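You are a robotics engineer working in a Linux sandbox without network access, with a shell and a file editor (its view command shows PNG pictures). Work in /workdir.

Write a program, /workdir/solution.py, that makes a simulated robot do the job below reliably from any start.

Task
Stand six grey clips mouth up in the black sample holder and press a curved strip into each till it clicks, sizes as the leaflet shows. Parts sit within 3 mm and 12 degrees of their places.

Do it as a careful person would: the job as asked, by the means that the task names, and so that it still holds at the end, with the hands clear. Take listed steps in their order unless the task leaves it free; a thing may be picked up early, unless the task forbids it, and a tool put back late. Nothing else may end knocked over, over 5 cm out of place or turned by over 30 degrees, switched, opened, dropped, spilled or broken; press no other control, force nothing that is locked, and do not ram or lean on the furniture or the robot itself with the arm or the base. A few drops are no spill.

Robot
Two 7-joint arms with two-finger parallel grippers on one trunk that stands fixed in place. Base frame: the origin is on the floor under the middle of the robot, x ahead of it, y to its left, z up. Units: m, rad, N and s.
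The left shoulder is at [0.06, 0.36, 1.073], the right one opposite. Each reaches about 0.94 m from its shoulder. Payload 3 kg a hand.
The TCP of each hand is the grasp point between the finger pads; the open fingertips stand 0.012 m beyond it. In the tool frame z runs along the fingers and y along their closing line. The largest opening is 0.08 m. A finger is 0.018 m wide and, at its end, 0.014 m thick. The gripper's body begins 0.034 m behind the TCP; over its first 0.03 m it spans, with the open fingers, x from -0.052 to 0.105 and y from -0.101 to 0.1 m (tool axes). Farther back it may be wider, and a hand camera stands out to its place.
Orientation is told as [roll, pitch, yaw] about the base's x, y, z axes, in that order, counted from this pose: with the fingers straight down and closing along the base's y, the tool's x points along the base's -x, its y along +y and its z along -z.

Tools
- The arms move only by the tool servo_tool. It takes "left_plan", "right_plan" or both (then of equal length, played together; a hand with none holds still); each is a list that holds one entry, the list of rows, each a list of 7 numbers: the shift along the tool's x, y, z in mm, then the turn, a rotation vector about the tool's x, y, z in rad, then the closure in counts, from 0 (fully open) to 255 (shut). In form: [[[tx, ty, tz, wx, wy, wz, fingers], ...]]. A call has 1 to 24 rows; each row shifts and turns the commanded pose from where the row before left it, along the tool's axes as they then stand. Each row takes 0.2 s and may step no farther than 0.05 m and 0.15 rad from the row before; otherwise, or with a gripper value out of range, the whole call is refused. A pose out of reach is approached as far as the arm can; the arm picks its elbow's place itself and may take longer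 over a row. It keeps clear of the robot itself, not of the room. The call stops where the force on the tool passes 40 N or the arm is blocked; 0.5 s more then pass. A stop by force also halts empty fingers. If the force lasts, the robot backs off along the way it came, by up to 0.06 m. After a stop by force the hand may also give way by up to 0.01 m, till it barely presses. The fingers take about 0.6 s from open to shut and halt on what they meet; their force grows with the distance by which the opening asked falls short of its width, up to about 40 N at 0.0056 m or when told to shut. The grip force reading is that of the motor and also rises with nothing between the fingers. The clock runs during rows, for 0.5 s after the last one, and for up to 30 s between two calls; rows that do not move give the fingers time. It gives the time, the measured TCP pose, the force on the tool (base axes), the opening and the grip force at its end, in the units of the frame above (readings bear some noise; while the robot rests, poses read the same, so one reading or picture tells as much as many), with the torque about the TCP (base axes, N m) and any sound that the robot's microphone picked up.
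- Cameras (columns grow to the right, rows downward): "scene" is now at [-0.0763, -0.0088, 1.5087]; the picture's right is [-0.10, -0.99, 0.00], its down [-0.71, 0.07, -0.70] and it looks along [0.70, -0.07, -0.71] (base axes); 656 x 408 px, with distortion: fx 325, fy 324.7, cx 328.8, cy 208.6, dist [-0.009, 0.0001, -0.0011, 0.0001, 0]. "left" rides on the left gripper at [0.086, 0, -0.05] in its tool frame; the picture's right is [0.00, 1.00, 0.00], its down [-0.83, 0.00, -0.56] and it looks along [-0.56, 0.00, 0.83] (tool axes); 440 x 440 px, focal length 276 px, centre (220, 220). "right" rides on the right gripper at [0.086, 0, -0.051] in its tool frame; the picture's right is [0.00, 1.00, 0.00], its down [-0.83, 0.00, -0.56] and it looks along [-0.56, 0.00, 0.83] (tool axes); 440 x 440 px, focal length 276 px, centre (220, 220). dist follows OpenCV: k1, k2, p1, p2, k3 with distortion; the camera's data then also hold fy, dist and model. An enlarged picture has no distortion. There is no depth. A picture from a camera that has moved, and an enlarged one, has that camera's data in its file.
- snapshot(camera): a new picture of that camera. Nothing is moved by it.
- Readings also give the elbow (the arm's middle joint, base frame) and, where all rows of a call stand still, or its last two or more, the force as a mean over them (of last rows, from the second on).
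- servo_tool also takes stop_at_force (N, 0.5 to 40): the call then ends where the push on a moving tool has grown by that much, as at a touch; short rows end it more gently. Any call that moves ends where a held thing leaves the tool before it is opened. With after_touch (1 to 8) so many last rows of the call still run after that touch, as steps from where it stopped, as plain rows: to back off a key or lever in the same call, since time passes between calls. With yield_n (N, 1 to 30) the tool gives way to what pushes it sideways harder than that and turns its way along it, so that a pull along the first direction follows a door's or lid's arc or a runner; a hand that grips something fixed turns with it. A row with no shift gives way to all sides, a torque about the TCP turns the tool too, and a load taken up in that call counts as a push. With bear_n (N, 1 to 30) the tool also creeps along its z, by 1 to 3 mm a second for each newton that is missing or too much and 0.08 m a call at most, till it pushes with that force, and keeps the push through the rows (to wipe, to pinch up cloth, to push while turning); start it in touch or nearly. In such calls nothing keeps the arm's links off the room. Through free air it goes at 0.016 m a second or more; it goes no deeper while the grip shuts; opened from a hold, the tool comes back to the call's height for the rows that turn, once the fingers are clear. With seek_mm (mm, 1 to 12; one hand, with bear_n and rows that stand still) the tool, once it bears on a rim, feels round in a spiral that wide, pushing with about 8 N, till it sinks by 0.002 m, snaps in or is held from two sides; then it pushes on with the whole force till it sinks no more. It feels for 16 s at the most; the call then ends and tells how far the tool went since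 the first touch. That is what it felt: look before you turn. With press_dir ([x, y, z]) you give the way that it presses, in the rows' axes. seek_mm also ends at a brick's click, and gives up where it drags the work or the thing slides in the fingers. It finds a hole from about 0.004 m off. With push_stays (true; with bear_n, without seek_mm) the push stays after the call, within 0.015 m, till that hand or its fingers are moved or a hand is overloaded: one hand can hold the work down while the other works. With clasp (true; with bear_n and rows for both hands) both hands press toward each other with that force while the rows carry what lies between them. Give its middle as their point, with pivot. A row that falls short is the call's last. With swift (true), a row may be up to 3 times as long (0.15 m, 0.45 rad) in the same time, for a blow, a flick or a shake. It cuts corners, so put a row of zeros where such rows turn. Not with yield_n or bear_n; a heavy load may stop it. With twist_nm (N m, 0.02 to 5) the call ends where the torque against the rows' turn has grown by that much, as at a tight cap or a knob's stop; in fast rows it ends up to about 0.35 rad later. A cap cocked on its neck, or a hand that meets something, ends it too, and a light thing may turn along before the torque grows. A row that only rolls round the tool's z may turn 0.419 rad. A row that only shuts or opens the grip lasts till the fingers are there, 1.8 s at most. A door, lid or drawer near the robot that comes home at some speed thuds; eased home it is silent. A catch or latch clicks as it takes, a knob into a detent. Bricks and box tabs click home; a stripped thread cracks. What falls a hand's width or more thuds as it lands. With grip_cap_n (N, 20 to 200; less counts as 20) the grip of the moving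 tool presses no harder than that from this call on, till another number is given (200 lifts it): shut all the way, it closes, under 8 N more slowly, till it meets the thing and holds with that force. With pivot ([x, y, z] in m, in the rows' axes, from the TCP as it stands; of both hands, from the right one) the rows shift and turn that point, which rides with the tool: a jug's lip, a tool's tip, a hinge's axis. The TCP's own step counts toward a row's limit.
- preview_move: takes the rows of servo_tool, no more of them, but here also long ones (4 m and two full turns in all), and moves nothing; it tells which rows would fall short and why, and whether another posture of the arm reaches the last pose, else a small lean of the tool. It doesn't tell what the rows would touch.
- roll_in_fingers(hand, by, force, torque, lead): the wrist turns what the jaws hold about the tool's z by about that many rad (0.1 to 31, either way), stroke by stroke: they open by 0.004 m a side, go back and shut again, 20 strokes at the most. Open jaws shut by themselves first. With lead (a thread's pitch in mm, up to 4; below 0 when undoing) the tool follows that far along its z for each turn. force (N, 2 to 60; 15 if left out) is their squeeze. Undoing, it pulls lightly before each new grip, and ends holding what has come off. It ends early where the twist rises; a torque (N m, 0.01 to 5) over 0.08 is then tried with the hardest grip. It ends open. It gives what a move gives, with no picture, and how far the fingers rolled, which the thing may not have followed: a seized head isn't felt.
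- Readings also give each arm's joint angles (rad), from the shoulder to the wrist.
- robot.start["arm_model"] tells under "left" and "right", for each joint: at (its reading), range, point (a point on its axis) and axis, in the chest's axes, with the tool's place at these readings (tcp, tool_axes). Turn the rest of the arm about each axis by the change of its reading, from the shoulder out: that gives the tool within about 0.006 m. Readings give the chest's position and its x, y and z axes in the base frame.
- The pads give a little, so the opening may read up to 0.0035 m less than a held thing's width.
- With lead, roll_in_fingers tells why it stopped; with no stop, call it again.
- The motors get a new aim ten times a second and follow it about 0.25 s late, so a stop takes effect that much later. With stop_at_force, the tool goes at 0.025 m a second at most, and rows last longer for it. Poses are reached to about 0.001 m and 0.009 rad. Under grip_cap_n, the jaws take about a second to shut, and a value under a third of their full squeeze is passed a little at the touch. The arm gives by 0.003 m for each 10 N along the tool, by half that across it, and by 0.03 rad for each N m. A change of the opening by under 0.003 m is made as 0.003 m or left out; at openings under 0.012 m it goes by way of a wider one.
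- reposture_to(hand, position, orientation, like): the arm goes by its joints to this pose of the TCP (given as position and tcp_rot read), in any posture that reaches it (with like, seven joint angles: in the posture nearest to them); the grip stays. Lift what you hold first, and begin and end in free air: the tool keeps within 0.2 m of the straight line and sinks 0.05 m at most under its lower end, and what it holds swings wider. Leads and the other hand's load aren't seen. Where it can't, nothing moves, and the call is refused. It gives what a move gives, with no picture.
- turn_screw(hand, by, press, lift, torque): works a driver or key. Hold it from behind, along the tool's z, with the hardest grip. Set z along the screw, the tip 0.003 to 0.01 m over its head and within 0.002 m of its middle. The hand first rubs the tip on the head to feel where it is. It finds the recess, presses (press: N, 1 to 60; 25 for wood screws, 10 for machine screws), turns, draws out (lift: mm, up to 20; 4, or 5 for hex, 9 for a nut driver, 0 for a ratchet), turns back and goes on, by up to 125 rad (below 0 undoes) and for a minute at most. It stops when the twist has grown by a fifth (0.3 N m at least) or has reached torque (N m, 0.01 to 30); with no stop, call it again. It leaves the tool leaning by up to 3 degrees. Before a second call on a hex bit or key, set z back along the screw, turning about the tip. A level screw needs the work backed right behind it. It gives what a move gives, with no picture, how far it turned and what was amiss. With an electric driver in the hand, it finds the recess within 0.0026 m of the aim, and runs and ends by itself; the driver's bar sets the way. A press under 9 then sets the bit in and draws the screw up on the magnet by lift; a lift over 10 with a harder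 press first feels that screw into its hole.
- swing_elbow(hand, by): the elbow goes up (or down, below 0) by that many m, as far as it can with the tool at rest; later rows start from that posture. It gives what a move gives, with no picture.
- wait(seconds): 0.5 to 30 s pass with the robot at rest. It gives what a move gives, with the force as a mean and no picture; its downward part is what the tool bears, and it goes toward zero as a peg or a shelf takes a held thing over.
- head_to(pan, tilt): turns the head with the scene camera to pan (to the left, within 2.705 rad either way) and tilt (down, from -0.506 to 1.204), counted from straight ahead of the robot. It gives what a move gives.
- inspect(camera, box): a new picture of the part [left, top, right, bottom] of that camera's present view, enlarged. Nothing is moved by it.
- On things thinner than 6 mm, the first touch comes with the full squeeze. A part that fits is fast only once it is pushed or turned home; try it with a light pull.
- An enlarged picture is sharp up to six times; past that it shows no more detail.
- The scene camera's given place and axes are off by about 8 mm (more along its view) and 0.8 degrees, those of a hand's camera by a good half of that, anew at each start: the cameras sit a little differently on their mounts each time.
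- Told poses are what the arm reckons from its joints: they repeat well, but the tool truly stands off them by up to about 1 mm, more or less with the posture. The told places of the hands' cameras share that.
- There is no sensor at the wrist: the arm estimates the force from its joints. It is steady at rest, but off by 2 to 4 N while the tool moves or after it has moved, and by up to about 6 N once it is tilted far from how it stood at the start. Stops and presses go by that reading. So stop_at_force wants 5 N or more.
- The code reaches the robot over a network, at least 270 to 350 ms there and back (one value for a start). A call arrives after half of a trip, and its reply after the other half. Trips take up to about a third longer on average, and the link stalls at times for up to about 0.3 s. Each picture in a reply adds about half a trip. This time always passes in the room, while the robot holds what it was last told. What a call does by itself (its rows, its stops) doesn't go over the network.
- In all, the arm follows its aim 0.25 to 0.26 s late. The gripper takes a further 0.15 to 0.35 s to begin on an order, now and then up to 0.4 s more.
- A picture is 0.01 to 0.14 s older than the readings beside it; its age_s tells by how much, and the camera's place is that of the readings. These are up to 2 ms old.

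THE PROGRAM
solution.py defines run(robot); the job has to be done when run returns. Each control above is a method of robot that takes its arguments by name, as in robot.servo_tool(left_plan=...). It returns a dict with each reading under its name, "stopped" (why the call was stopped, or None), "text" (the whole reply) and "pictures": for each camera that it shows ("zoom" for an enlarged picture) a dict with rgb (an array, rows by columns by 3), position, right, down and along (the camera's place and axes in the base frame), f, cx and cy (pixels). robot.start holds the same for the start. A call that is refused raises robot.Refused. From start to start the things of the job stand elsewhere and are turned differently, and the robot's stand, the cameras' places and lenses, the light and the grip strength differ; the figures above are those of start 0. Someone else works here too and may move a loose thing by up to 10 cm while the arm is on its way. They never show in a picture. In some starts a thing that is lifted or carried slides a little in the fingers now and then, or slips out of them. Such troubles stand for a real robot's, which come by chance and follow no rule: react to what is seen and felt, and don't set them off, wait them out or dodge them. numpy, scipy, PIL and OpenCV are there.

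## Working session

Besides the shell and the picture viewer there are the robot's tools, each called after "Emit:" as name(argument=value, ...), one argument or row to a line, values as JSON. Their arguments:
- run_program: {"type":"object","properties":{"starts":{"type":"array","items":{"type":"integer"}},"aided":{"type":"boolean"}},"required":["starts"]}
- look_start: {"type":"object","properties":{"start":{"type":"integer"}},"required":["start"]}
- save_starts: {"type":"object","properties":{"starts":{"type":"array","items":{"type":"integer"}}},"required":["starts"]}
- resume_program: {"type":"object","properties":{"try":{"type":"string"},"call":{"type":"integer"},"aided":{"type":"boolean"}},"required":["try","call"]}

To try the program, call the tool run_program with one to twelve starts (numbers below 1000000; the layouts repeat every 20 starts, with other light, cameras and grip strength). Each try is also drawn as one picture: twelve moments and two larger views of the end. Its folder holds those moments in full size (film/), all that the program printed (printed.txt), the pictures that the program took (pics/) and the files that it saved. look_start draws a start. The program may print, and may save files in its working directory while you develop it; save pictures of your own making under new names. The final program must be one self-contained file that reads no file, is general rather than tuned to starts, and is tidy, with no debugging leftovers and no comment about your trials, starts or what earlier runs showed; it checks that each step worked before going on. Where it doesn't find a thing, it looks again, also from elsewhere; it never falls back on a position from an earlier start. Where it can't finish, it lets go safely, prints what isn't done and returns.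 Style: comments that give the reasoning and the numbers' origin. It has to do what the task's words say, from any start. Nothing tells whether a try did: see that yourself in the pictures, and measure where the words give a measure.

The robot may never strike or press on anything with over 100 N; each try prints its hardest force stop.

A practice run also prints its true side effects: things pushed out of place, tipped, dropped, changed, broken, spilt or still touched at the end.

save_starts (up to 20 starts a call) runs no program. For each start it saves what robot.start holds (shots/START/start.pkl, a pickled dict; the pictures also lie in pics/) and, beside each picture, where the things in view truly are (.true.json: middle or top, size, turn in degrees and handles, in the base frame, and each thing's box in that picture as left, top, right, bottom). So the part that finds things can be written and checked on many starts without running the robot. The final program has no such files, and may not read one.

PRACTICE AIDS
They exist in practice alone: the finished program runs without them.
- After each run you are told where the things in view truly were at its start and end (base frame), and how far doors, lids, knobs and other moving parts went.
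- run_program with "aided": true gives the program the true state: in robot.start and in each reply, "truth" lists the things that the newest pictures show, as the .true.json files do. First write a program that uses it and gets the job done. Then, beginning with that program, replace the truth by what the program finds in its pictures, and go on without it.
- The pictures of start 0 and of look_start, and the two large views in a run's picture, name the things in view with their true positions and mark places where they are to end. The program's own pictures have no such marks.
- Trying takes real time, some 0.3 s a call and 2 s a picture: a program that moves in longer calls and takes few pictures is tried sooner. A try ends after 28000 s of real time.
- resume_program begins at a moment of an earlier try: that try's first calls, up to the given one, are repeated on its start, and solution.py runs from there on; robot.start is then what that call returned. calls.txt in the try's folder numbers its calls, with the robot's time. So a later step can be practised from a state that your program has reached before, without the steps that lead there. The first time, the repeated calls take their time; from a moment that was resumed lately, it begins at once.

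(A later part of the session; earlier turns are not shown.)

```bash
cd /workdir; cat src/e_bench.py src/h_plan.py
```

```text
# ---------------------------------------------------------------------------
# The bench: where the mat, the holder and the racks are
# ---------------------------------------------------------------------------

USUAL_TABLE_HEIGHT = 750.0        # only to aim the first look; the holder's size then gives the true height
MAT_BORDER = 45.0                 # from the blue mat to the table's edge
LEVEL = [3, 3, 3, 0.02, 0.02, 2]  # the spread of a thing that stands flat on the table


class Part:
    """A clip or a strip and where it is."""

    def __init__(self, shape, frame, slot=None):
        self.shape, self.frame = shape, frame
        self.slot = slot    # the frame in the rack that a strip comes from
        self.socket = None  # where it has been fitted

    @property
    def middle(self):
        return apply(self.frame, self.shape.middle)

    @property
    def solid(self):
        return placed(self.frame, self.shape.hull)

    @property
    def bottom(self):
        return corners(self.solid)[..., 2].min()

    @property
    def rest(self):
        """The nearest of its shape's rests."""
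        return max(self.shape.rests, key=lambda rest: self.frame[2, :3] @ rest[1])


def solid_of(parts):
    return np.vstack([NOTHING, *[part.solid for part in parts]])


class Bench:
    """The fixed things, and the loose parts that are known. limits are the table's corners in the holder's frame."""

    def __init__(self, holder, clip_rack, strip_rack, limits):
        self.holder, self.strip_rack, self.limits = holder, strip_rack, limits
        self.parts, self.steps = [], STEPS
        self.height, self.yaw = holder[2, 3] - HOLDER_HEIGHT, heading(holder[:3, 0])
        self.fixtures = np.vstack([placed(holder, HOLDER.hull), placed(clip_rack, CLIP_RACK.hull),
                                   placed(strip_rack, STRIP_RACK.hull)])
        (front, right), (back, left), top = *limits, -HOLDER_HEIGHT
        # The leaflet leans back by 30 degrees. The table on the left bears flat things. The one on the right is
        # 80 mm higher, with an ink pad at its edge and a lamp and bins farther off, which count as a wall.
        # The top lies 1 mm low to let the pads work close to it.
        leaflet = placed(pose([back - 3, 0, top], turn(y=30)), boxes((0, 100, -900, 900, 0, 400)))
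        self.side_table = placed(holder, boxes((front - 600, front + 80, right - 600, right - 10, top - 60, top + 95)))
        self.room = np.vstack([self.side_table, placed(holder, np.vstack([leaflet, boxes(
            (front, back + 300, right, left, top - 60, top - 1),
            (front - 250, back, left + 5, left + 40, top - 60, top - 1),
            (front - 250, back, left + 40, left + 600, top - 60, top + 12),
            (front - 250, back, right - 400, right - 100, top - 60, top + 300))]))])

    def things(self, without=()):
        return np.vstack([self.fixtures, solid_of(part for part in self.parts if part not in without)])

    def eaves(self):
        """The room under the fitted strips. What rises from there would pull them out of the holder."""
        return np.vstack([NOTHING, *[placed(self.goal(part.shape, part.socket), part.shape.eaves)
                                     for part in self.fitted_strips()]])

    def obstacles(self, without=()):
        return np.vstack([self.room, self.things(without), self.eaves()])

    def forearm_gap(self, tool):
        return clearance(placed(tool, FOREARM), self.side_table)

    def spot(self, x, y):
        """The point on the table at these coordinates of the holder."""
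        return apply(self.holder, [x, y, -HOLDER_HEIGHT])

    def covers(self, points, margin):
        local = apply(inverse(self.holder), points)[..., :2]
        return ((local > self.limits[0] + margin) & (local < self.limits[1] - margin)).all(-1)

    def socket(self, index):
        return self.holder @ pose([0, ROW[index], 0])

    def goal(self, shape, index):
        """Where the leaflet wants a part: the clip's slots face the labels and the strip bends away from them."""
        return self.socket(index) @ (pose(rotation=turn(z=-90)) if shape is CLIP else pose(STRIP_SEAT * UP))

    def fitted(self, index, clip):
        """The clip, or else the strip, that has been fitted at this socket."""
        return next((part for part in self.parts if part.socket == index and (part.shape is CLIP) == clip), None)

    def fitted_strips(self):
        return [part for part in self.parts if part.shape is not CLIP and part.socket is not None]

    def lose_pair(self, index):
        """The clip and strip at this socket are no longer in place. They stay joined, so they go back in one step."""
        self.parts = [part for part in self.parts if part.socket != index]
        self.steps = [(PAIRS[index // 2], index), *[step for step in self.steps if step[1] != index]]

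    def loose(self, shape):
        return [part for part in self.parts if part.shape is shape and part.socket is None]


def blue(picture):
    """The mat's hue is about 97 of 180; the margins allow for the cameras' colour casts."""
    hsv = cv2.cvtColor(picture.rgb.astype(np.uint8), cv2.COLOR_RGB2HSV)
    return opened(cv2.inRange(hsv, (85, 70, 50), (110, 255, 255)), 3)


def mat_pixels(picture):
    return next(iter(blobs(blue(picture))), np.zeros((0, 2), int))


def mat_middle(picture):
    """The middle of the blue mat (470 by 275 mm, perhaps half hidden), or None."""
    points = picture.on_plane(mat_pixels(picture), USUAL_TABLE_HEIGHT)
    if len(points) > 300:
        low, high = np.percentile(points, (1, 99), axis=0)
        if 200 < np.linalg.norm(high - low) < 700:
            return (low + high) / 2
    return None


def bars(picture, mask, height):
    """Frames on the mask's patches that are about as large as the holder (232 by 45 mm), x pointing away."""
    for pixels in blobs(mask)[:6]:
        points = picture.on_plane(pixels, height)
        _, axes = np.linalg.eigh(np.cov(points[:, :2].T) if len(points) > 200 else np.eye(2))
        low, high = np.percentile(points[:, :2] @ axes, (1, 99), axis=0)
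        if 170 < (high - low)[1] < 280 and (high - low)[0] < 75:
            away = axes[:, 0] * np.sign(axes[0, 0])
            yield pose([*axes @ (low + high) / 2, height], turn(z=heading(away)))


def locate_bar(shape, frame, picture, rises=(0,)):
    """Fit the holder or a rack, moving it along the line of sight to try other heights."""
    guesses = [slid(frame, frame[:3, 3], picture.eye, rise) @ pose(rotation=turn(z=yaw))
               for rise in rises for yaw in range(-3, 4)]
    spread = [3, 3, 3 if len(rises) > 1 else 0.01, *LEVEL[3:]]
    return locate(shape, guesses, [picture], 15, spread, tries=3, shrink=1)


def find_rack(shape, picture, holder, nearest, farthest):
    """A rack lies along the holder, between these values of its x. On the blue mat its white is the reddest band."""
    band = np.mgrid[-10:11:2, -100:101:4, 0:1].transpose(1, 2, 3, 0)[:, :, 0]
    frames = [holder @ pose([x, 0, RACK_HEIGHT - HOLDER_HEIGHT]) for x in np.linspace(nearest, farthest, 40)]
    reddest = max(frames, key=lambda frame: picture.sample(picture.project(apply(frame, band)))[..., 0].mean())
    quality, frame = locate_bar(shape, reddest, picture)
    if quality < GLIMPSED:
        raise Setback('a white rack is not found')
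    return frame


def refine_holder(arm, overview, holder):
    """Fit the holder from close by, and tilt the camera about the fingertips till the far view agrees."""
    far_tool, pictures = arm.tool, []
    for y, yaw in ((65, 0), (-65, 30)):
        point = apply(holder, [0, y, 0])
        arm.go(arm.aimed_at(point, 190, heading(holder[:3, 0]) + yaw, 15))
        pictures.append(arm.close_up(point, 75))
    close = holder
    for _ in range(3):
        quality, close = locate(HOLDER, [close], pictures, 12, LEVEL)
        holder = fit(HOLDER, holder, [overview], LEVEL)
        axis = np.cross(*[unit(frame[:3, 3] - far_tool[:3, 3]) for frame in (holder, close)])
        tilt = far_tool @ pose(rotation=turn(*np.degrees(axis) @ far_tool[:3, :3])) @ inverse(far_tool)
        arm.mount, holder = difference(overview.told, tilt @ overview.frame), tilt @ holder
        for picture in (overview, *pictures):
            picture.frame = nudged(picture.told, arm.mount)
    if quality < SEEN:
        raise Setback('the holder is not recognised from close by')
    return pose(close[:3, 3], turn(z=heading(close[:3, 0])))


def read_bench(arm):
    """Make out the bench from a hand that looks down on the whole mat."""
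    picture = arm.enlarge((0, 0, 440, 440))
    mat = mat_pixels(picture)
    if len(mat) < 5000:
        raise Setback('the mat is not in view')
    on_mat = cv2.fillConvexPoly(np.zeros(picture.rgb.shape[:2], np.uint8), cv2.convexHull(mat), 1) > 0
    green = picture.rgb[..., 1]
    black = green < 0.5 * np.median(green[mat[:, 1], mat[:, 0]])  # the holder reads a third of the mat
    found = [locate_bar(HOLDER, frame, picture, range(-48, 49, 8))
             for frame in bars(picture, on_mat & black, USUAL_TABLE_HEIGHT)]
    if not found:
        raise Setback('the black holder is not found')
    holder = refine_holder(arm, picture, max(found, key=lambda result: result[0])[1])
    table = holder[2, 3] - HOLDER_HEIGHT
    local = apply(inverse(holder), picture.on_plane(np.argwhere(on_mat & blue(picture))[:, ::-1], table))[:, :2]
    limits = np.percentile(local, (0.3, 99.7), axis=0) + [[-MAT_BORDER], [MAT_BORDER]]
    limits[1, 0] = np.percentile(local[abs(local[:, 1]) < 100, 0], 99.7)  # the leaflet stands on the mat
    # A rack stands between the holder and the mat's edge: the empty one in front, that of the strips behind.
    clip_rack = find_rack(CLIP_RACK, picture, holder, -45, limits[0, 0] + MAT_BORDER + 12)
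    strip_rack = find_rack(STRIP_RACK, picture, holder, 45, limits[1, 0] - 20)
    return Bench(holder, clip_rack, strip_rack, limits)


def find_bench(robot, arm):
    """Find the mat with the head, then the rest with the hand; look from elsewhere if that fails."""
    trouble = 'the blue mat is not found'
    for attempt, pan in enumerate((None, 0.0, -0.6, 0.6, -0.3)):
        if pan is not None:
            robot.head_to(pan=pan, tilt=0.8)
        middle = mat_middle(Picture(robot.snapshot(camera='scene')['pictures']['scene']))
        if middle is None:
            continue
        try:
            # From 430 mm the whole mat is in view; aiming 40 mm behind its middle keeps the fingers out of it.
            arm.go(arm.aimed_at(middle + [40, 0, 0], 430 + 15 * attempt, 0, 10 + 3 * attempt))
            arm.calibrate_camera()
            return read_bench(arm)
        except Setback as setback:
            trouble = str(setback)
            arm.go(np.r_[arm.aim[:2], max(arm.aim[2], middle[2] + 280), 0, 0, 0])
    raise Setback(trouble)


# ---------------------------------------------------------------------------
# Choosing grips and places
# ---------------------------------------------------------------------------

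# A part is tipped by a quarter turn about the closing line: gripped with the camera 44 degrees up, it is
# set down with the camera 46 degrees down. The camera then hangs below the fingertips, beyond the table's edge.
# A strip that is to topple over its end needs up to a third of a turn; it is held high enough for that.
TIPPING_PITCH, TOPPLING_PITCHES = -46, range(-52, -77, -6)
OFF_TABLE = 0.8  # how far the fingertips stay over the table: a lying clip is only 4.4 mm high
NUDGE = 14.0     # how far a part is pushed out of a corner: a finger's thickness
MOST_LEAN = 48   # degrees from the vertical at which the hand's connector meets the table
PAD_CORNERS = np.array([(-9, 0, 9), (-6, 0, 12), (6, 0, 12), (9, 0, 9)])  # 18 mm wide, with chamfers of 3 mm
PAD_SHIFTS = np.array([(x, 0, z) for x in np.arange(-12, 12.1, 1.0) for z in np.arange(-12, 12.1, 0.75)])


def grips_for(part, up, pinch, side, pitch, free_foot, anchor=None):
    """(cost, grip) for the pads' possible places on the part, if the tool is to have this pitch once up points up.

    A grip needs 12 square mm on each pad. It is the cheaper the more contact it has, the nearer it is to the
    anchor and the more upright the hand is.
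    """
    across = side * pinch.line
    rotation = np.column_stack([np.cross(across, up), across, up]) @ turn(y=pitch) @ FINGERS_DOWN
    rises = part.frame[2, :3] @ rotation
    if abs(across @ up) > 0.1 or abs(rises[1]) > 0.4 or -rises[2] < np.cos(np.radians(MOST_LEAN)):
        return []
    origins = (pinch.touch.mean(0) if anchor is None else anchor) + (PAD_SHIFTS - [0, 0, 6]) @ rotation.T
    x, _, z = ((pinch.touch - origins[:, None]) @ rotation).transpose(2, 0, 1)
    on_pad = (abs(x) < 9) & (z > -5) & (z < 12) & (abs(x) + z < 18)
    contact = on_pad.sum(1) * (on_pad & (z < 12 - pinch.depth)).any(1)
    pads, body = origins[:, None] + PAD_CORNERS @ rotation.T, corners(part.shape.hull)
    bare_now, bare_then = ((pads @ way).min(1) - (body @ way).min() for way in (part.frame[2, :3], up))
    costs = 0.3 * np.linalg.norm(PAD_SHIFTS, axis=1) + 200 / np.maximum(contact, 1) + 0.08 * abs(pitch)
    return [(costs[index] + 6 * pinch.depth, Grip(pinch, pose(origins[index], rotation)))
            for index in np.nonzero((contact >= 12) & (bare_now >= 1) & (bare_then >= free_foot))[0]]


def fitting_grips(part):
    """Grips with which the part can go straight to its goal, the camera facing it as the leaflet does."""
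    shape = part.shape
    return [option for pitch in (0, -8, 8, -16, 16, -24, 24)
            for option in grips_for(part, UP, shape.pinches[0], 1, pitch, shape.free_foot, shape.grip_point)]


def tipping_grips(part):
    """(side up, grips) for each rest that is one tip nearer to the goal; for a strip on its arch, for each end."""
    shape = part.shape
    if shape is not CLIP and part.rest[0] == 2:
        return [(up, [option for side in (1, -1) for pitch in TOPPLING_PITCHES
                      for option in grips_for(part, up, shape.pinches[0], side, pitch, OFF_TABLE, hold)])
                for up, hold in shape.topples]
    return [(up, [option for pinch in shape.pinches for side in (1, -1)
                  for option in grips_for(part, up, pinch, side, TIPPING_PITCH, OFF_TABLE - shape.fall)])
            for tips, up in shape.rests if tips == part.rest[0] - 1]


def carrying_grips(part):
    return [option for pinch in part.shape.pinches for side in (1, -1) for pitch in (0, -15, 15, 30)
            for option in grips_for(part, part.rest[1], pinch, side, pitch, OFF_TABLE)]


def sliding_grips(part, things):
    """Carrying grips off to one side. They get a part whose one end lies too deep between two sockets for a pad."""
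    options = [(cost + abs(slide), grip._replace(slide=slide))
               for cost, grip in carrying_grips(part) for slide in (-6, -4, -2, 2, 4, 6)]
    return [(cost, grip) for cost, grip in options
            if clearance(placed(part.frame @ grip.landing @ inverse(grip.tool), part.shape.hull), things) > -1.5]


def onward_grips(part):
    return fitting_grips(part) or [option for _, options in tipping_grips(part) for option in options]


def strokes(part, angle):
    """(cost, start, end) of pushes with this heading. Low ones through the middle with an upright hand are best.

    The shut fingertips are 18 by 29 mm. They start 4 mm short of the first point of the part in their track.
    A track that misses the middle mostly spins the part.
    """
    way, side, _ = turn(z=angle).T
    points = apply(part.frame, part.shape.points) - part.middle
    for across, offset in itertools.product(range(0, 360, 90), range(-30, 31, 3)):
        length, width = (14.5, 9) if across % 180 else (9, 14.5)
        if len(met := points[abs(points @ side - offset) < width - 2]):
            tip = part.middle + offset * side + ((met @ way).min() - length - 4) * way
            yaw = MIDDLE_YAW + wrapped(angle + across - MIDDLE_YAW)
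            for rise, pitch in itertools.product((2.5, 5, 7.5), (0, 12, 24, 36)):
                pads = apply(tool_frame([0, 0, 0, yaw, pitch, 0]), PAD_CORNERS)
                start = np.r_[(tip - pads.mean(0))[:2], part.bottom + rise - pads[:, 2].min(), yaw, pitch, 0]
                cost = 0.2 * abs(offset) + 2 * max(abs(offset) - width, 0) + 0.3 * rise + 0.1 * pitch + 0.01 * abs(yaw)
                yield cost, start, start + np.r_[(4 + NUDGE) * way, 0, 0, 0]


class Planner:
    """Finds the next move of a part: to its goal, onto another side, or to where there is room for either."""

    def __init__(self, arm, bench):
        self.arm, self.bench = arm, bench

    def reaches(self, *tools):
        stances = [stance_of(tool) for tool in tools]
        over = self.bench.height + 130
        return min(map(self.bench.forearm_gap, tools)) > LEAST_GAP and self.arm.reaches(
            [waypoint for stance in stances for waypoint in (at_height(stance, over), stance, at_height(stance, over))])

    def free_grips(self, part, options, slack, goal=None):
        """The grips that have room at the part and at its goal and that the arm reaches, cheapest first."""
        obstacles, unreachable = self.bench.obstacles([part]), []
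        queue = [(cost, index, False) for index, (cost, _) in enumerate(options)]
        heapq.heapify(queue)
        while queue:
            cost, index, judged = heapq.heappop(queue)
            grip = options[index][1]
            frames = [part.frame] if goal is None else [part.frame, goal]
            if not judged:
                gap = min(room_for(frame, grip, obstacles, slack * (frame is part.frame)) for frame in frames)
                if gap > LEAST_GAP:
                    heapq.heappush(queue, (cost + 3 * (2.5 - gap), index, True))
            elif not any(np.allclose(grip.tool[:3, :3], rotation) for rotation in unreachable):
                unreachable.append(grip.tool[:3, :3])  # one grip of each direction is enough
                if self.reaches(*[frame @ grip.tool for frame in frames]):
                    yield grip

    def place_for(self, part, grip, up, next_grips=None):
        """A free place to rest the part with this side up, with room for the best of the next_grips of it there.

        Places near the part, a bounce (90 mm) from the table's open edges and with little turning of the wrist are
        preferred. They keep 40 mm from the edges and a finger's thickness from other things. Where the arm doesn't
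        reach, the neighbours are passed over too.
        """
        bench, shape = self.bench, part.shape
        obstacles, things = bench.obstacles([part]), bench.things([part])
        model = Part(shape, resting(shape, up, np.zeros(3)))
        fall = max(OFF_TABLE - apply(model.frame @ grip.tool, PAD_CORNERS)[:, 2].min(), 0)
        grips = [Grip(grip.pinch, pose(fall * up) @ grip.tool)]
        if next_grips:
            grips += [each for _, each in sorted(next_grips(model), key=lambda option: option[0])[:1]]
        yaws = [stance_of(model.frame @ each.tool)[3] for each in grips]
        low, high = bench.limits + [[40], [-40]]
        options = []
        for x, y, yaw in itertools.product(*map(np.arange, low, high, (25, 25)), range(-90, 181, 30)):
            spot, angle = bench.spot(x, y), bench.yaw + yaw - yaws[0]
            swing = abs(yaw) + abs(wrapped(yaws[-1] + angle))
            brink = max(90 - min([x, y] - bench.limits[0]), 0)
            options.append((np.linalg.norm(spot - part.middle) + 1.5 * swing + 2 * brink, x, y, angle))
        refusals = []
        for _, x, y, angle in sorted(options):
            place = pose(bench.spot(x, y), turn(z=angle)) @ model.frame
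            if (clearance(placed(place, shape.hull), things, 13) < 12
                    or any(room_for(place, each, obstacles, slack=4) < 1.5 for each in grips)
                    or any(old == angle and np.hypot(x - old_x, y - old_y) < 70 for old_x, old_y, old in refusals)):
                continue
            if self.reaches(*[place @ each.tool for each in grips]):
                return place
            refusals.append((x, y, angle))
        return None

    def nudge_for(self, part):
        """Two stances between which the shut fingertips push the part to where it is easier to grip; or None."""
        bench, options = self.bench, []
        obstacles, grips = bench.obstacles([part]), [grip for _, grip in carrying_grips(part)[::12]]
        for angle in range(0, 360, 30):
            moved = pose(NUDGE * turn(z=angle)[:, 0]) @ part.frame
            solid = placed(raised(moved, 1), part.shape.hull)
            if bench.covers(apply(moved, part.shape.middle), 30) and clearance(solid, bench.things([part])) > -1:
                room = np.mean([max(room_for(moved, grip, obstacles), -6) for grip in grips] or [0])
                room += clearance(solid, bench.eaves(), LEAST_GAP)
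                options += [(cost - 10 * room, start, end) for cost, start, end in strokes(part, angle)]
        for _, start, end in sorted(options, key=lambda option: option[0]):
            way = [at_height(start, start[2] + HOVER), start, end, at_height(end, end[2] + HOVER)]
            first, last = (placed(tool_frame(stance), hand_solid(0)) for stance in (start, end))
            if (clearance(first, part.solid) > LEAST_GAP and clearance(last, part.solid) < -2
                    and all(clearance(placed(tool_frame(stance), hand_solid(0)), obstacles) > LEAST_GAP
                            for stance in subdivided(way, 8, 1)) and self.reaches(tool_frame(start))):
                return start, end
        return None

    def next_move(self, part, goal, slack):
        """(grip, place), where the place may be the goal; or None. slack is extra room round the fingers."""
        if clearance(part.solid, self.bench.eaves()) < LEAST_GAP:
            return None
        for grip in self.free_grips(part, fitting_grips(part), slack, goal):
            return grip, goal
        tips = [(*tip, then) for then in (onward_grips, carrying_grips, None) for tip in tipping_grips(part)]
        carries = carrying_grips(part), sliding_grips(part, self.bench.things([part]))
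        for up, options, next_grips in [*tips, *[(part.rest[1], each, onward_grips) for each in carries]]:
            for grip in itertools.islice(self.free_grips(part, options, slack), 4):
                if (place := self.place_for(part, grip, up, next_grips)) is not None:
                    return grip, place
        return None
```

```bash
cd /workdir; cat src/d_arm.py src/f_worker.py
```

```text
# ---------------------------------------------------------------------------
# The arm
# ---------------------------------------------------------------------------

FINGERS_DOWN = np.diag([-1.0, 1.0, -1.0])
FULL_OPENING = 80.0
FINGERTIP = 12.0   # how far the fingers reach beyond the TCP
MIDDLE_YAW = 60.0  # the wrist turns about half a turn to either side of this

# The hand in tool axes, from the robot's data and from side views; 1.5 mm more covers its tilt error.
HAND_BODY = grown(np.vstack([
    boxes((-22, 22, -102, 102, -50, -34), (-32, 32, -104, 104, -110, -50),  # gripper
          (-54, -22, -18, 18, -85, -45), (22, 100, -15, 15, -100, -65),     # connector and camera stalk
          (-55, 55, -55, 55, -135, -110), (-90, 90, -90, 90, -300, -135)),  # wrist
    placed(pose([93, 0, -60.5], turn(y=-34)), boxes((-13, 13, -21, 21, -13, 13)))]), 1.5)
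# The forearm ends 207 mm behind the TCP and off to one side. The arm picks that side, so it may be anywhere in a disc.
FOREARM = boxes(*[(-x, x, -y, y, -260, -155) for x, y in ((250, 100), (180, 180), (100, 250))])


def finger_solid(opening):
    """Each finger as its chamfered tip, its pad and the two steps of its shank, as the hand camera shows them."""
    pieces = [(6, 0, 14.5, 9, 12), (9, 0, 14.5, -5, 9), (10, 8, 20.5, -12, -5), (11, 8, 26, -34, -12)]
    return boxes(*[(-half, half, side * (opening / 2 + inner), side * (opening / 2 + outer), top, bottom)
                   for half, inner, outer, top, bottom in pieces for side in (-1, 1)])


def hand_solid(opening):
    return np.vstack([finger_solid(opening), HAND_BODY])


def pad_shape(opening):
    """The lines where the black pads meet the white fingers, and the fingertips' outline."""
    lines = np.array([((9, 9.55, -4), (9, 9.55, 9)), ((-7, 8.35, -5), (7, 8.35, -5)), ((9, 14.4, 0), (9, 14.4, 9)),
                      ((9, 1.5, 10.3), (9, 13, 10.3)), ((-8.3, 1, -5), (-8.3, 7.5, -5))]) + [0, opening / 2, 0]
    return Shape(*along_lines([*lines, *lines * [1, -1, 1]], 0.5))


def tool_frame(stance):
    """The tool at a stance (x, y, z, yaw, pitch, roll). At yaw 0 its camera is nearest the robot; pitch lifts it."""
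    yaw, pitch, roll = stance[3:]
    return pose(stance[:3], turn(z=yaw) @ turn(x=roll, y=pitch) @ FINGERS_DOWN)


def stance_of(frame, near_yaw=MIDDLE_YAW):
    rotation = frame[:3, :3] @ FINGERS_DOWN
    yaw = heading([rotation[0, 0] + rotation[1, 1], rotation[1, 0] - rotation[0, 1]])
    roll, pitch, _ = Rotation.from_matrix(turn(z=-yaw) @ rotation).as_rotvec(degrees=True)
    return np.r_[frame[:3, 3], near_yaw + wrapped(yaw - near_yaw), pitch, roll]


def subdivided(stances, step, swing):
    """The way through these stances in steps of at most step mm and swing degrees."""
    way = [stances[0]]
    for start, end in itertools.pairwise(stances):
        count = max(np.linalg.norm((end - start)[:3]) / step, np.linalg.norm((end - start)[3:]) / swing, 1)
        way.extend(np.linspace(start, end, int(np.ceil(count)) + 1)[1:])
    return way


class Arm:
    """Moves one hand in base coordinates and takes its camera's pictures."""

    def __init__(self, robot, side):
        self.robot, self.side = robot, side
        self._read(robot.start)
        self.aim = stance_of(self.tool)  # rows add to the commanded pose, so it is kept beside the measured one
        self.closure = 0.0
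        picture = Picture(robot.start['pictures'][side])
        self.camera, self.focal = inverse(self.tool) @ picture.told, picture.focal
        self.mount = np.zeros(6)  # how the camera truly sits, from its told place

    def _read(self, reply):
        self.reply = reply
        self.tool = pose(1000 * np.array(reply[self.side + '_position']),
                         Rotation.from_euler('xyz', reply[self.side + '_tcp_rot']).as_matrix() @ FINGERS_DOWN)
        self.opening = 1000 * reply[self.side + '_width']
        self.force = np.array(reply[self.side + '_ft_force'])
        self.heard_snap = 'snap' in str(reply.get('heard'))

    def _plan(self, way):
        steps = [difference(*pair) for pair in itertools.pairwise(map(tool_frame, way))]
        return {self.side + '_plan': [[[*step[:3].tolist(), *np.radians(step[3:]).tolist(), self.closure]
                                       for step in steps]]}

    @property
    def stance(self):
        return stance_of(self.tool, self.aim[3])

    @property
    def fingers(self):
        return placed(self.tool, finger_solid(self.opening))

    def reaches(self, stances):
        way = subdivided([self.aim, *stances], 1000, 120)
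        return 'every row is in reach' in self.robot.preview_move(**self._plan(way))['text']

    def follow(self, stances, step=35.0, **options):
        """Go straight through the stances. Gives the reason if the arm was stopped.

        A row may go 50 mm and turn 8.6 degrees, and a call has 24 of them. A stop moves the commanded pose.
        """
        way = subdivided([self.aim, *stances], step, 7.5)
        for first in range(0, len(way) - 1, 24):
            leg = way[first:first + 25]
            self._read(self.robot.servo_tool(**self._plan(leg), **options))
            self.aim = leg[-1]
            if self.reply['stopped']:
                self.aim = stance_of(self.tool, leg[len(leg) // 2][3])
                if "on the row's line" in self.reply['stopped']:
                    line = unit(leg[-1][:3] - leg[0][:3])
                    self.aim = np.r_[leg[0][:3] + line * (line @ (self.aim - leg[0])[:3]), leg[-1][3:]]
                return self.reply['stopped']
        return None

    def arrives(self, *stances, step=35.0):
        """Go through free air. Tells whether the tool got there; falling short resets the commanded pose."""
        for way in (stances, stances[-1:]):
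            if stopped := self.follow(way, step):
                raise Setback(f'the {self.side} arm was stopped: {stopped}')
            if abs(self.stance - self.aim).max() < 2.5:  # poses are reached to 1 mm and half a degree
                return True
            self.aim = self.stance
        return False

    def go(self, *stances, step=35.0):
        if not self.arrives(*stances, step=step):
            raise Setback(f'the {self.side} arm does not get to its place')

    def swing_elbow(self, rise):
        self._read(self.robot.swing_elbow(hand=self.side, by=rise / 1000))
        self.aim = self.stance

    def shift(self, offset, step=35.0, **options):
        return self.follow([self.aim + np.r_[offset, 0, 0, 0]], step, **options)

    def seek(self, force, width):
        """Bear down and feel round in a spiral till the load sinks; then push on with this force."""
        self.follow([self.aim] * 2, bear_n=force, seek_mm=width, press_dir=(-self.tool[2, :3]).tolist())
        self.aim = self.stance

    def set_opening(self, opening, squeeze=40):
        self.closure = float(255 * (1 - opening / FULL_OPENING))
        self.follow([self.aim], grip_cap_n=squeeze)

    def enlarge(self, box, blockers=NOTHING):
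        shot = self.robot.inspect(camera=self.side, box=[int(side) for side in box])['pictures']['zoom']
        return Picture(shot, self.mount, np.vstack([self.fingers, blockers]))

    def close_up(self, point, radius, blockers=NOTHING):
        """An enlarged picture of what lies within radius of the point; 74 pixels is the sharp limit of six times."""
        camera = nudged(self.tool @ self.camera, self.mount)
        local = apply(inverse(camera), point)
        half = np.clip(round(self.focal * radius / local[2]), 37, 220)
        middle = np.clip(np.round(220 + self.focal * local[:2] / local[2]), half, 440 - half)
        return self.enlarge([*(middle - half), *(middle + half)], near_sight_line(blockers, point, camera, radius))

    def aimed_at(self, point, distance, yaw, pitch):
        """The stance that has the point in the middle of the picture."""
        camera = tool_frame([0, 0, 0, yaw, pitch, 0]) @ self.camera
        return np.r_[point - apply(camera, [0, 0, distance]), yaw, pitch, 0]

    def calibrate_camera(self):
        """The told camera place is millimetres off. The hand's own fingertips show where it truly sits.

        Other openings put them before another background.
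        """
        for opening in (50, 36, 64):
            self.set_opening(opening)
            picture = self.close_up(apply(self.tool, [0, 0, 3]), opening / 2 + 34)
            picture.blockers = NOTHING
            guesses = [raised(self.tool, height) for height in np.arange(-18, 19, 1.5)]
            quality, seen = locate(pad_shape(self.opening), guesses, [picture], 18, [3, 3, 3, 0.3, 0.01, 0.3], 4)
            if quality > 0.75:
                self.mount = difference(picture.told, self.tool @ inverse(seen) @ picture.frame)
                return
        raise Setback('the hand camera does not see the fingertips')


# ---------------------------------------------------------------------------
# Moving about the bench, picking and placing
# ---------------------------------------------------------------------------

PLAY = 8.0        # how much wider than a part the fingers open: twice what its place may be off, on each side
HOVER = 35.0      # height over a grip from which the part is looked at once more, clear of the fingertips
TRAVEL_GAP = 8.0  # room kept on long moves, in which the arm lags and cuts corners
LEAST_GAP = 0.8   # room round the fingers at a part; the arm lands within half a millimetre
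TOUCH = 6.0       # N; the force estimate wanders by up to 4 N
SHUT = 0.15       # an opening up to this means empty fingers; a strip held by its faces reads more
SEEK_PUSH = 10.0  # N that take a part down its socket, a little over the 8 N with which the seek feels round


class Grip(collections.namedtuple('Grip', 'pinch tool slide', defaults=[0])):
    """How the hand holds a part: the pinch, the tool's frame in the part's frame, and how far closing slides it."""

    @property
    def landing(self):
        """The tool's frame in the part's frame before the fingers close."""
        return self.tool @ pose([0, self.slide, 0])

    @property
    def opening(self):
        return self.pinch.width + PLAY + 2 * abs(self.slide)


def at_height(stance, height):
    return np.r_[stance[:2], height, stance[3:]]


def upright(stance):
    return np.r_[stance[:4], 0, 0]


def room_for(frame, grip, obstacles, slack=0):
    """The least gap (up to 2.5 mm) round the hand that grips a part at this frame, landing slack mm to any side."""
    hand = placed(frame @ grip.landing, np.vstack([finger_solid(grip.pinch.width), hand_solid(grip.opening)]))
    shifts = slack * np.array([(1, 0, 0), (-1, 0, 0), (0, 1, 0), (0, -1, 0)])[:4 if slack else 1]
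    return clearance(np.vstack([placed(pose(shift), hand) for shift in shifts]), obstacles, 2.5)


class Worker:
    """The working arm, with what it holds and the bench that it must keep clear of."""

    def __init__(self, arm, bench):
        self.arm, self.bench = arm, bench
        self.part = self.grip = None

    @property
    def held_frame(self):
        return self.arm.tool @ inverse(self.grip.tool)

    @property
    def loaded(self):
        return self.part is not None and self.arm.opening > SHUT

    def note_held(self, frame):
        """Take this as the held part's true frame."""
        self.part.frame, self.grip = frame, Grip(self.grip.pinch, inverse(frame) @ self.arm.tool)

    def gap(self, stances):
        """The least room along a way, for the forearm, the hand and its load."""
        load = placed(inverse(self.grip.tool), self.part.shape.hull) if self.part else NOTHING
        solid, obstacles = np.vstack([hand_solid(self.arm.opening), load]), self.bench.obstacles([self.part])
        return min(min(clearance(placed(tool, solid), obstacles), self.bench.forearm_gap(tool))
                   for tool in map(tool_frame, subdivided(stances, 12, 5)))

    def routes(self, goal):
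        """The legs of free ways: straight if that is free; else up, across and down, maybe turning amid the bench.

        The lowest comes first, since a part that falls from high up bounces off the table. An upright hand needs
        the least height, so it may cross upright and lean only at the ends; but a leaning one reaches farther.
        """
        start, manners = self.arm.aim, [np.copy, upright]
        if self.gap([start, goal]) >= TRAVEL_GAP:
            yield [[goal]]
            return
        hub = self.bench.spot(*self.bench.limits.mean(0) - [50, 0])[:2]
        for rise, detour in sorted(itertools.product(range(0, 220, 10), (0, 60)), key=sum):
            first, last = (at_height(stance, max(start[2], goal[2]) + rise) for stance in (start, goal))
            for manner in tuple(manners):
                ends, down = [manner(first), manner(last)], [upright(goal), goal] if manner is upright else [goal]
                across = [ends[0], *[np.r_[hub, end[2:]] for end in ends if detour], ends[1]]
                if self.gap(across) >= TRAVEL_GAP and min(self.gap([first, ends[0]]), self.gap([ends[1], *down])) > 0.5:
                    manners.remove(manner)
                    yield [[first, *across], down]  # a repeated stance is a pause, which keeps the corner sharp

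    def get_to(self, goal):
        """Go to the goal if there is a way. Tells whether there is.

        Leaning the hand in the arm's own plane can run the wrist into its stop, which the preview doesn't foresee.
        With the hand upright the elbow can be swung aside, and then the wrist rolls round the stop.
        """
        arm = self.arm
        for _ in range(3):
            legs = next((legs for legs in self.routes(goal) if arm.reaches(sum(legs, []))), None)
            if legs is None:
                return False
            if all(arm.arrives(*leg) for leg in legs):
                self.check_load()
                return True
            self.straighten(elbow_rise=-150)
        return False

    def straighten(self, elbow_rise):
        """Lift the hand till there is room to set it upright, do so, and swing the elbow."""
        overs = [at_height(self.arm.aim, self.arm.aim[2] + rise) for rise in range(0, 120, 10)]
        over = next((over for over in overs if self.gap([over, upright(over)]) >= TRAVEL_GAP), overs[-1])
        self.arm.arrives(over, over, upright(over))
        self.arm.swing_elbow(elbow_rise)

    def travel(self, goal):
        if not self.get_to(goal):
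            raise Setback('there is no free way for the hand')

    def view(self, point, yaw):
        """Go where the camera sees the point from this side, as close as there is room. Tells whether it got there."""
        stances = [self.arm.aimed_at(point, distance, self.bench.yaw + yaw, pitch)
                   for distance, pitch in ((160, -8), (190, 0), (230, 12))]
        return any(self.gap([stance]) >= TRAVEL_GAP and self.get_to(stance) for stance in stances)

    def holds(self, pinch):
        """The pads give, so a grip reads about 0.8 mm under the part's width, and up to 3.5 mm on a point."""
        return max(pinch.width - 3.5, SHUT) < self.arm.opening < pinch.width + 1.2

    def check_load(self):
        if self.part and not self.holds(self.grip.pinch):
            raise Setback(f'the {self.part.shape.name} has slipped')

    def lower(self, depth, step=1.2):
        """Go down till something is touched; slowly, as a rigid touch is hard. Gives how far the hand went."""
        start = self.arm.tool[2, 3]
        self.arm.shift(-depth * UP, step, stop_at_force=TOUCH)
        return start - self.arm.tool[2, 3]

    def align(self, tool, point, tolerance):
        """Bring a point (in tool axes) to where it lies at this tool frame.

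        The arm lands on a grid of 1 mm, so the tolerance has to be over half of that.
        """
        for _ in range(3):
            error = apply(tool, point) - apply(self.arm.tool, point)
            if (abs(error) < tolerance).all():
                return
            self.arm.shift(np.round(error))

    def sight(self, part):
        """Where the part is seen now. One picture tells no depth, so it keeps its height."""
        picture = self.arm.close_up(part.middle, part.shape.radius + 6, self.bench.things([part]))
        spread = np.r_[np.full(3, 2.0), 0.1 + 3 * abs(part.frame[2, :3])]  # it may have slid or turned, not tilted
        guesses = [turned(part.frame, part.shape.middle, yaw * part.frame[2, :3]) for yaw in range(-8, 9, 4)]
        quality, frame = locate(part.shape, guesses, [picture], 5, spread, tries=3)
        if quality < GLIMPSED:
            raise Setback(f'the {part.shape.name} is no longer where it was')
        middle = apply(frame, part.shape.middle)
        return slid(frame, middle, picture.eye, part.middle[2] - middle[2])

    def pick(self, part, grip):
        """Look at the part once more from just above it, grip it and lift it.

        That look may be 2 mm off itself. So in a narrow place the fingers follow it only as far as they have room.
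        """
        arm, planned, obstacles = self.arm, part.middle, self.bench.obstacles([part])
        self.travel(stance_of(raised(part.frame @ grip.tool, HOVER)))
        arm.set_opening(grip.opening)
        part.frame = self.sight(part)
        aims = [pose(share * (planned - part.middle)) @ part.frame for share in np.linspace(0, 1, 5)]
        tool = max(aims, key=lambda aim: min(room_for(aim, grip, obstacles), LEAST_GAP)) @ grip.landing
        stance = stance_of(tool, arm.aim[3])
        above = max(corners(part.solid)[..., 2].max() - stance[2], 0) + FINGERTIP + 4
        arm.go(at_height(stance, stance[2] + above), step=12)
        self.align(raised(tool, above), np.zeros(3), 0.7)
        # A touch on the table ends up to 3 mm short, as the arm backs off; one on a lying clip, 5 mm or more.
        if self.lower(depth := arm.tool[2, 3] - stance[2], step=4) < depth - 4:
            raise Setback(f'the fingers have met something beside the {part.shape.name}')
        arm.set_opening(0, grip.pinch.squeeze)
        # Closing centres and squares the part; the hand's other errors stay in the grip.
        errors = difference(part.frame @ grip.tool, arm.tool) * [1, 0, 1, 0, 1, 0]
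        self.part, self.grip = part, Grip(grip.pinch, nudged(grip.tool, errors))
        if part.slot is not None:
            part.slot = self.held_frame
        if arm.shift(12 * UP, step=4, stop_at_force=15):  # a part weighs a gram, so this much means it is caught
            self.release()
            raise Setback(f'the {part.shape.name} does not come up')
        self.check_load()

    def nudge(self, start, end):
        """Push gently with the shut fingertips from one stance to the other."""
        self.arm.set_opening(0)
        self.travel(at_height(start, start[2] + HOVER))
        if self.lower(HOVER, step=4) > HOVER - 2:
            self.arm.follow([end], step=2, stop_at_force=TOUCH + 2)
        self.arm.shift(HOVER * UP, step=10)

    def release(self, lift=30.0):
        """Take the load off the hand, open it and lift it. Of a push, 1 mm (3 N) is kept, so the part stays down."""
        arm, (x, y, z) = self.arm, self.arm.tool[:3, 3]
        arm.follow([np.r_[x, y, np.clip(arm.aim[2], z - 1, z), arm.aim[3:]]])
        arm.set_opening(self.grip.opening)
        self.part = self.grip = None
        arm.shift(lift * UP, step=10)

    def sink(self, place, width):
        """Lower the held part into its socket or slot; from the rim, feel round this wide. Tells whether it is in."""
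        self.lower(self.held_frame[2, 3] - place[2, 3] + 6)
        if self.held_frame[2, 3] - place[2, 3] > 2:
            self.arm.seek(SEEK_PUSH, width)
        self.check_load()
        return self.held_frame[2, 3] - place[2, 3] < 2

    def put(self, place):
        """Set the held part down by touch."""
        self.travel(stance_of(raised(place, 12) @ self.grip.tool))
        self.lower(20)
        self.check_load()
        self.part.frame = place
        self.release()
        self.straighten(elbow_rise=400)  # the posture from which most can be reached

    def put_back(self):
        """Return the held strip to its slot, which is 7 mm deep. It is let go only once it is in."""
        for width in (3, 4, 5, 6):
            tool = raised(self.part.slot, 10) @ self.grip.tool
            self.travel(stance_of(tool))
            self.align(tool, inverse(self.grip.tool)[:3, 3], np.array([0.55, 0.55, 1.2]))
            if self.sink(self.part.slot, width):
                self.release()
                return
```

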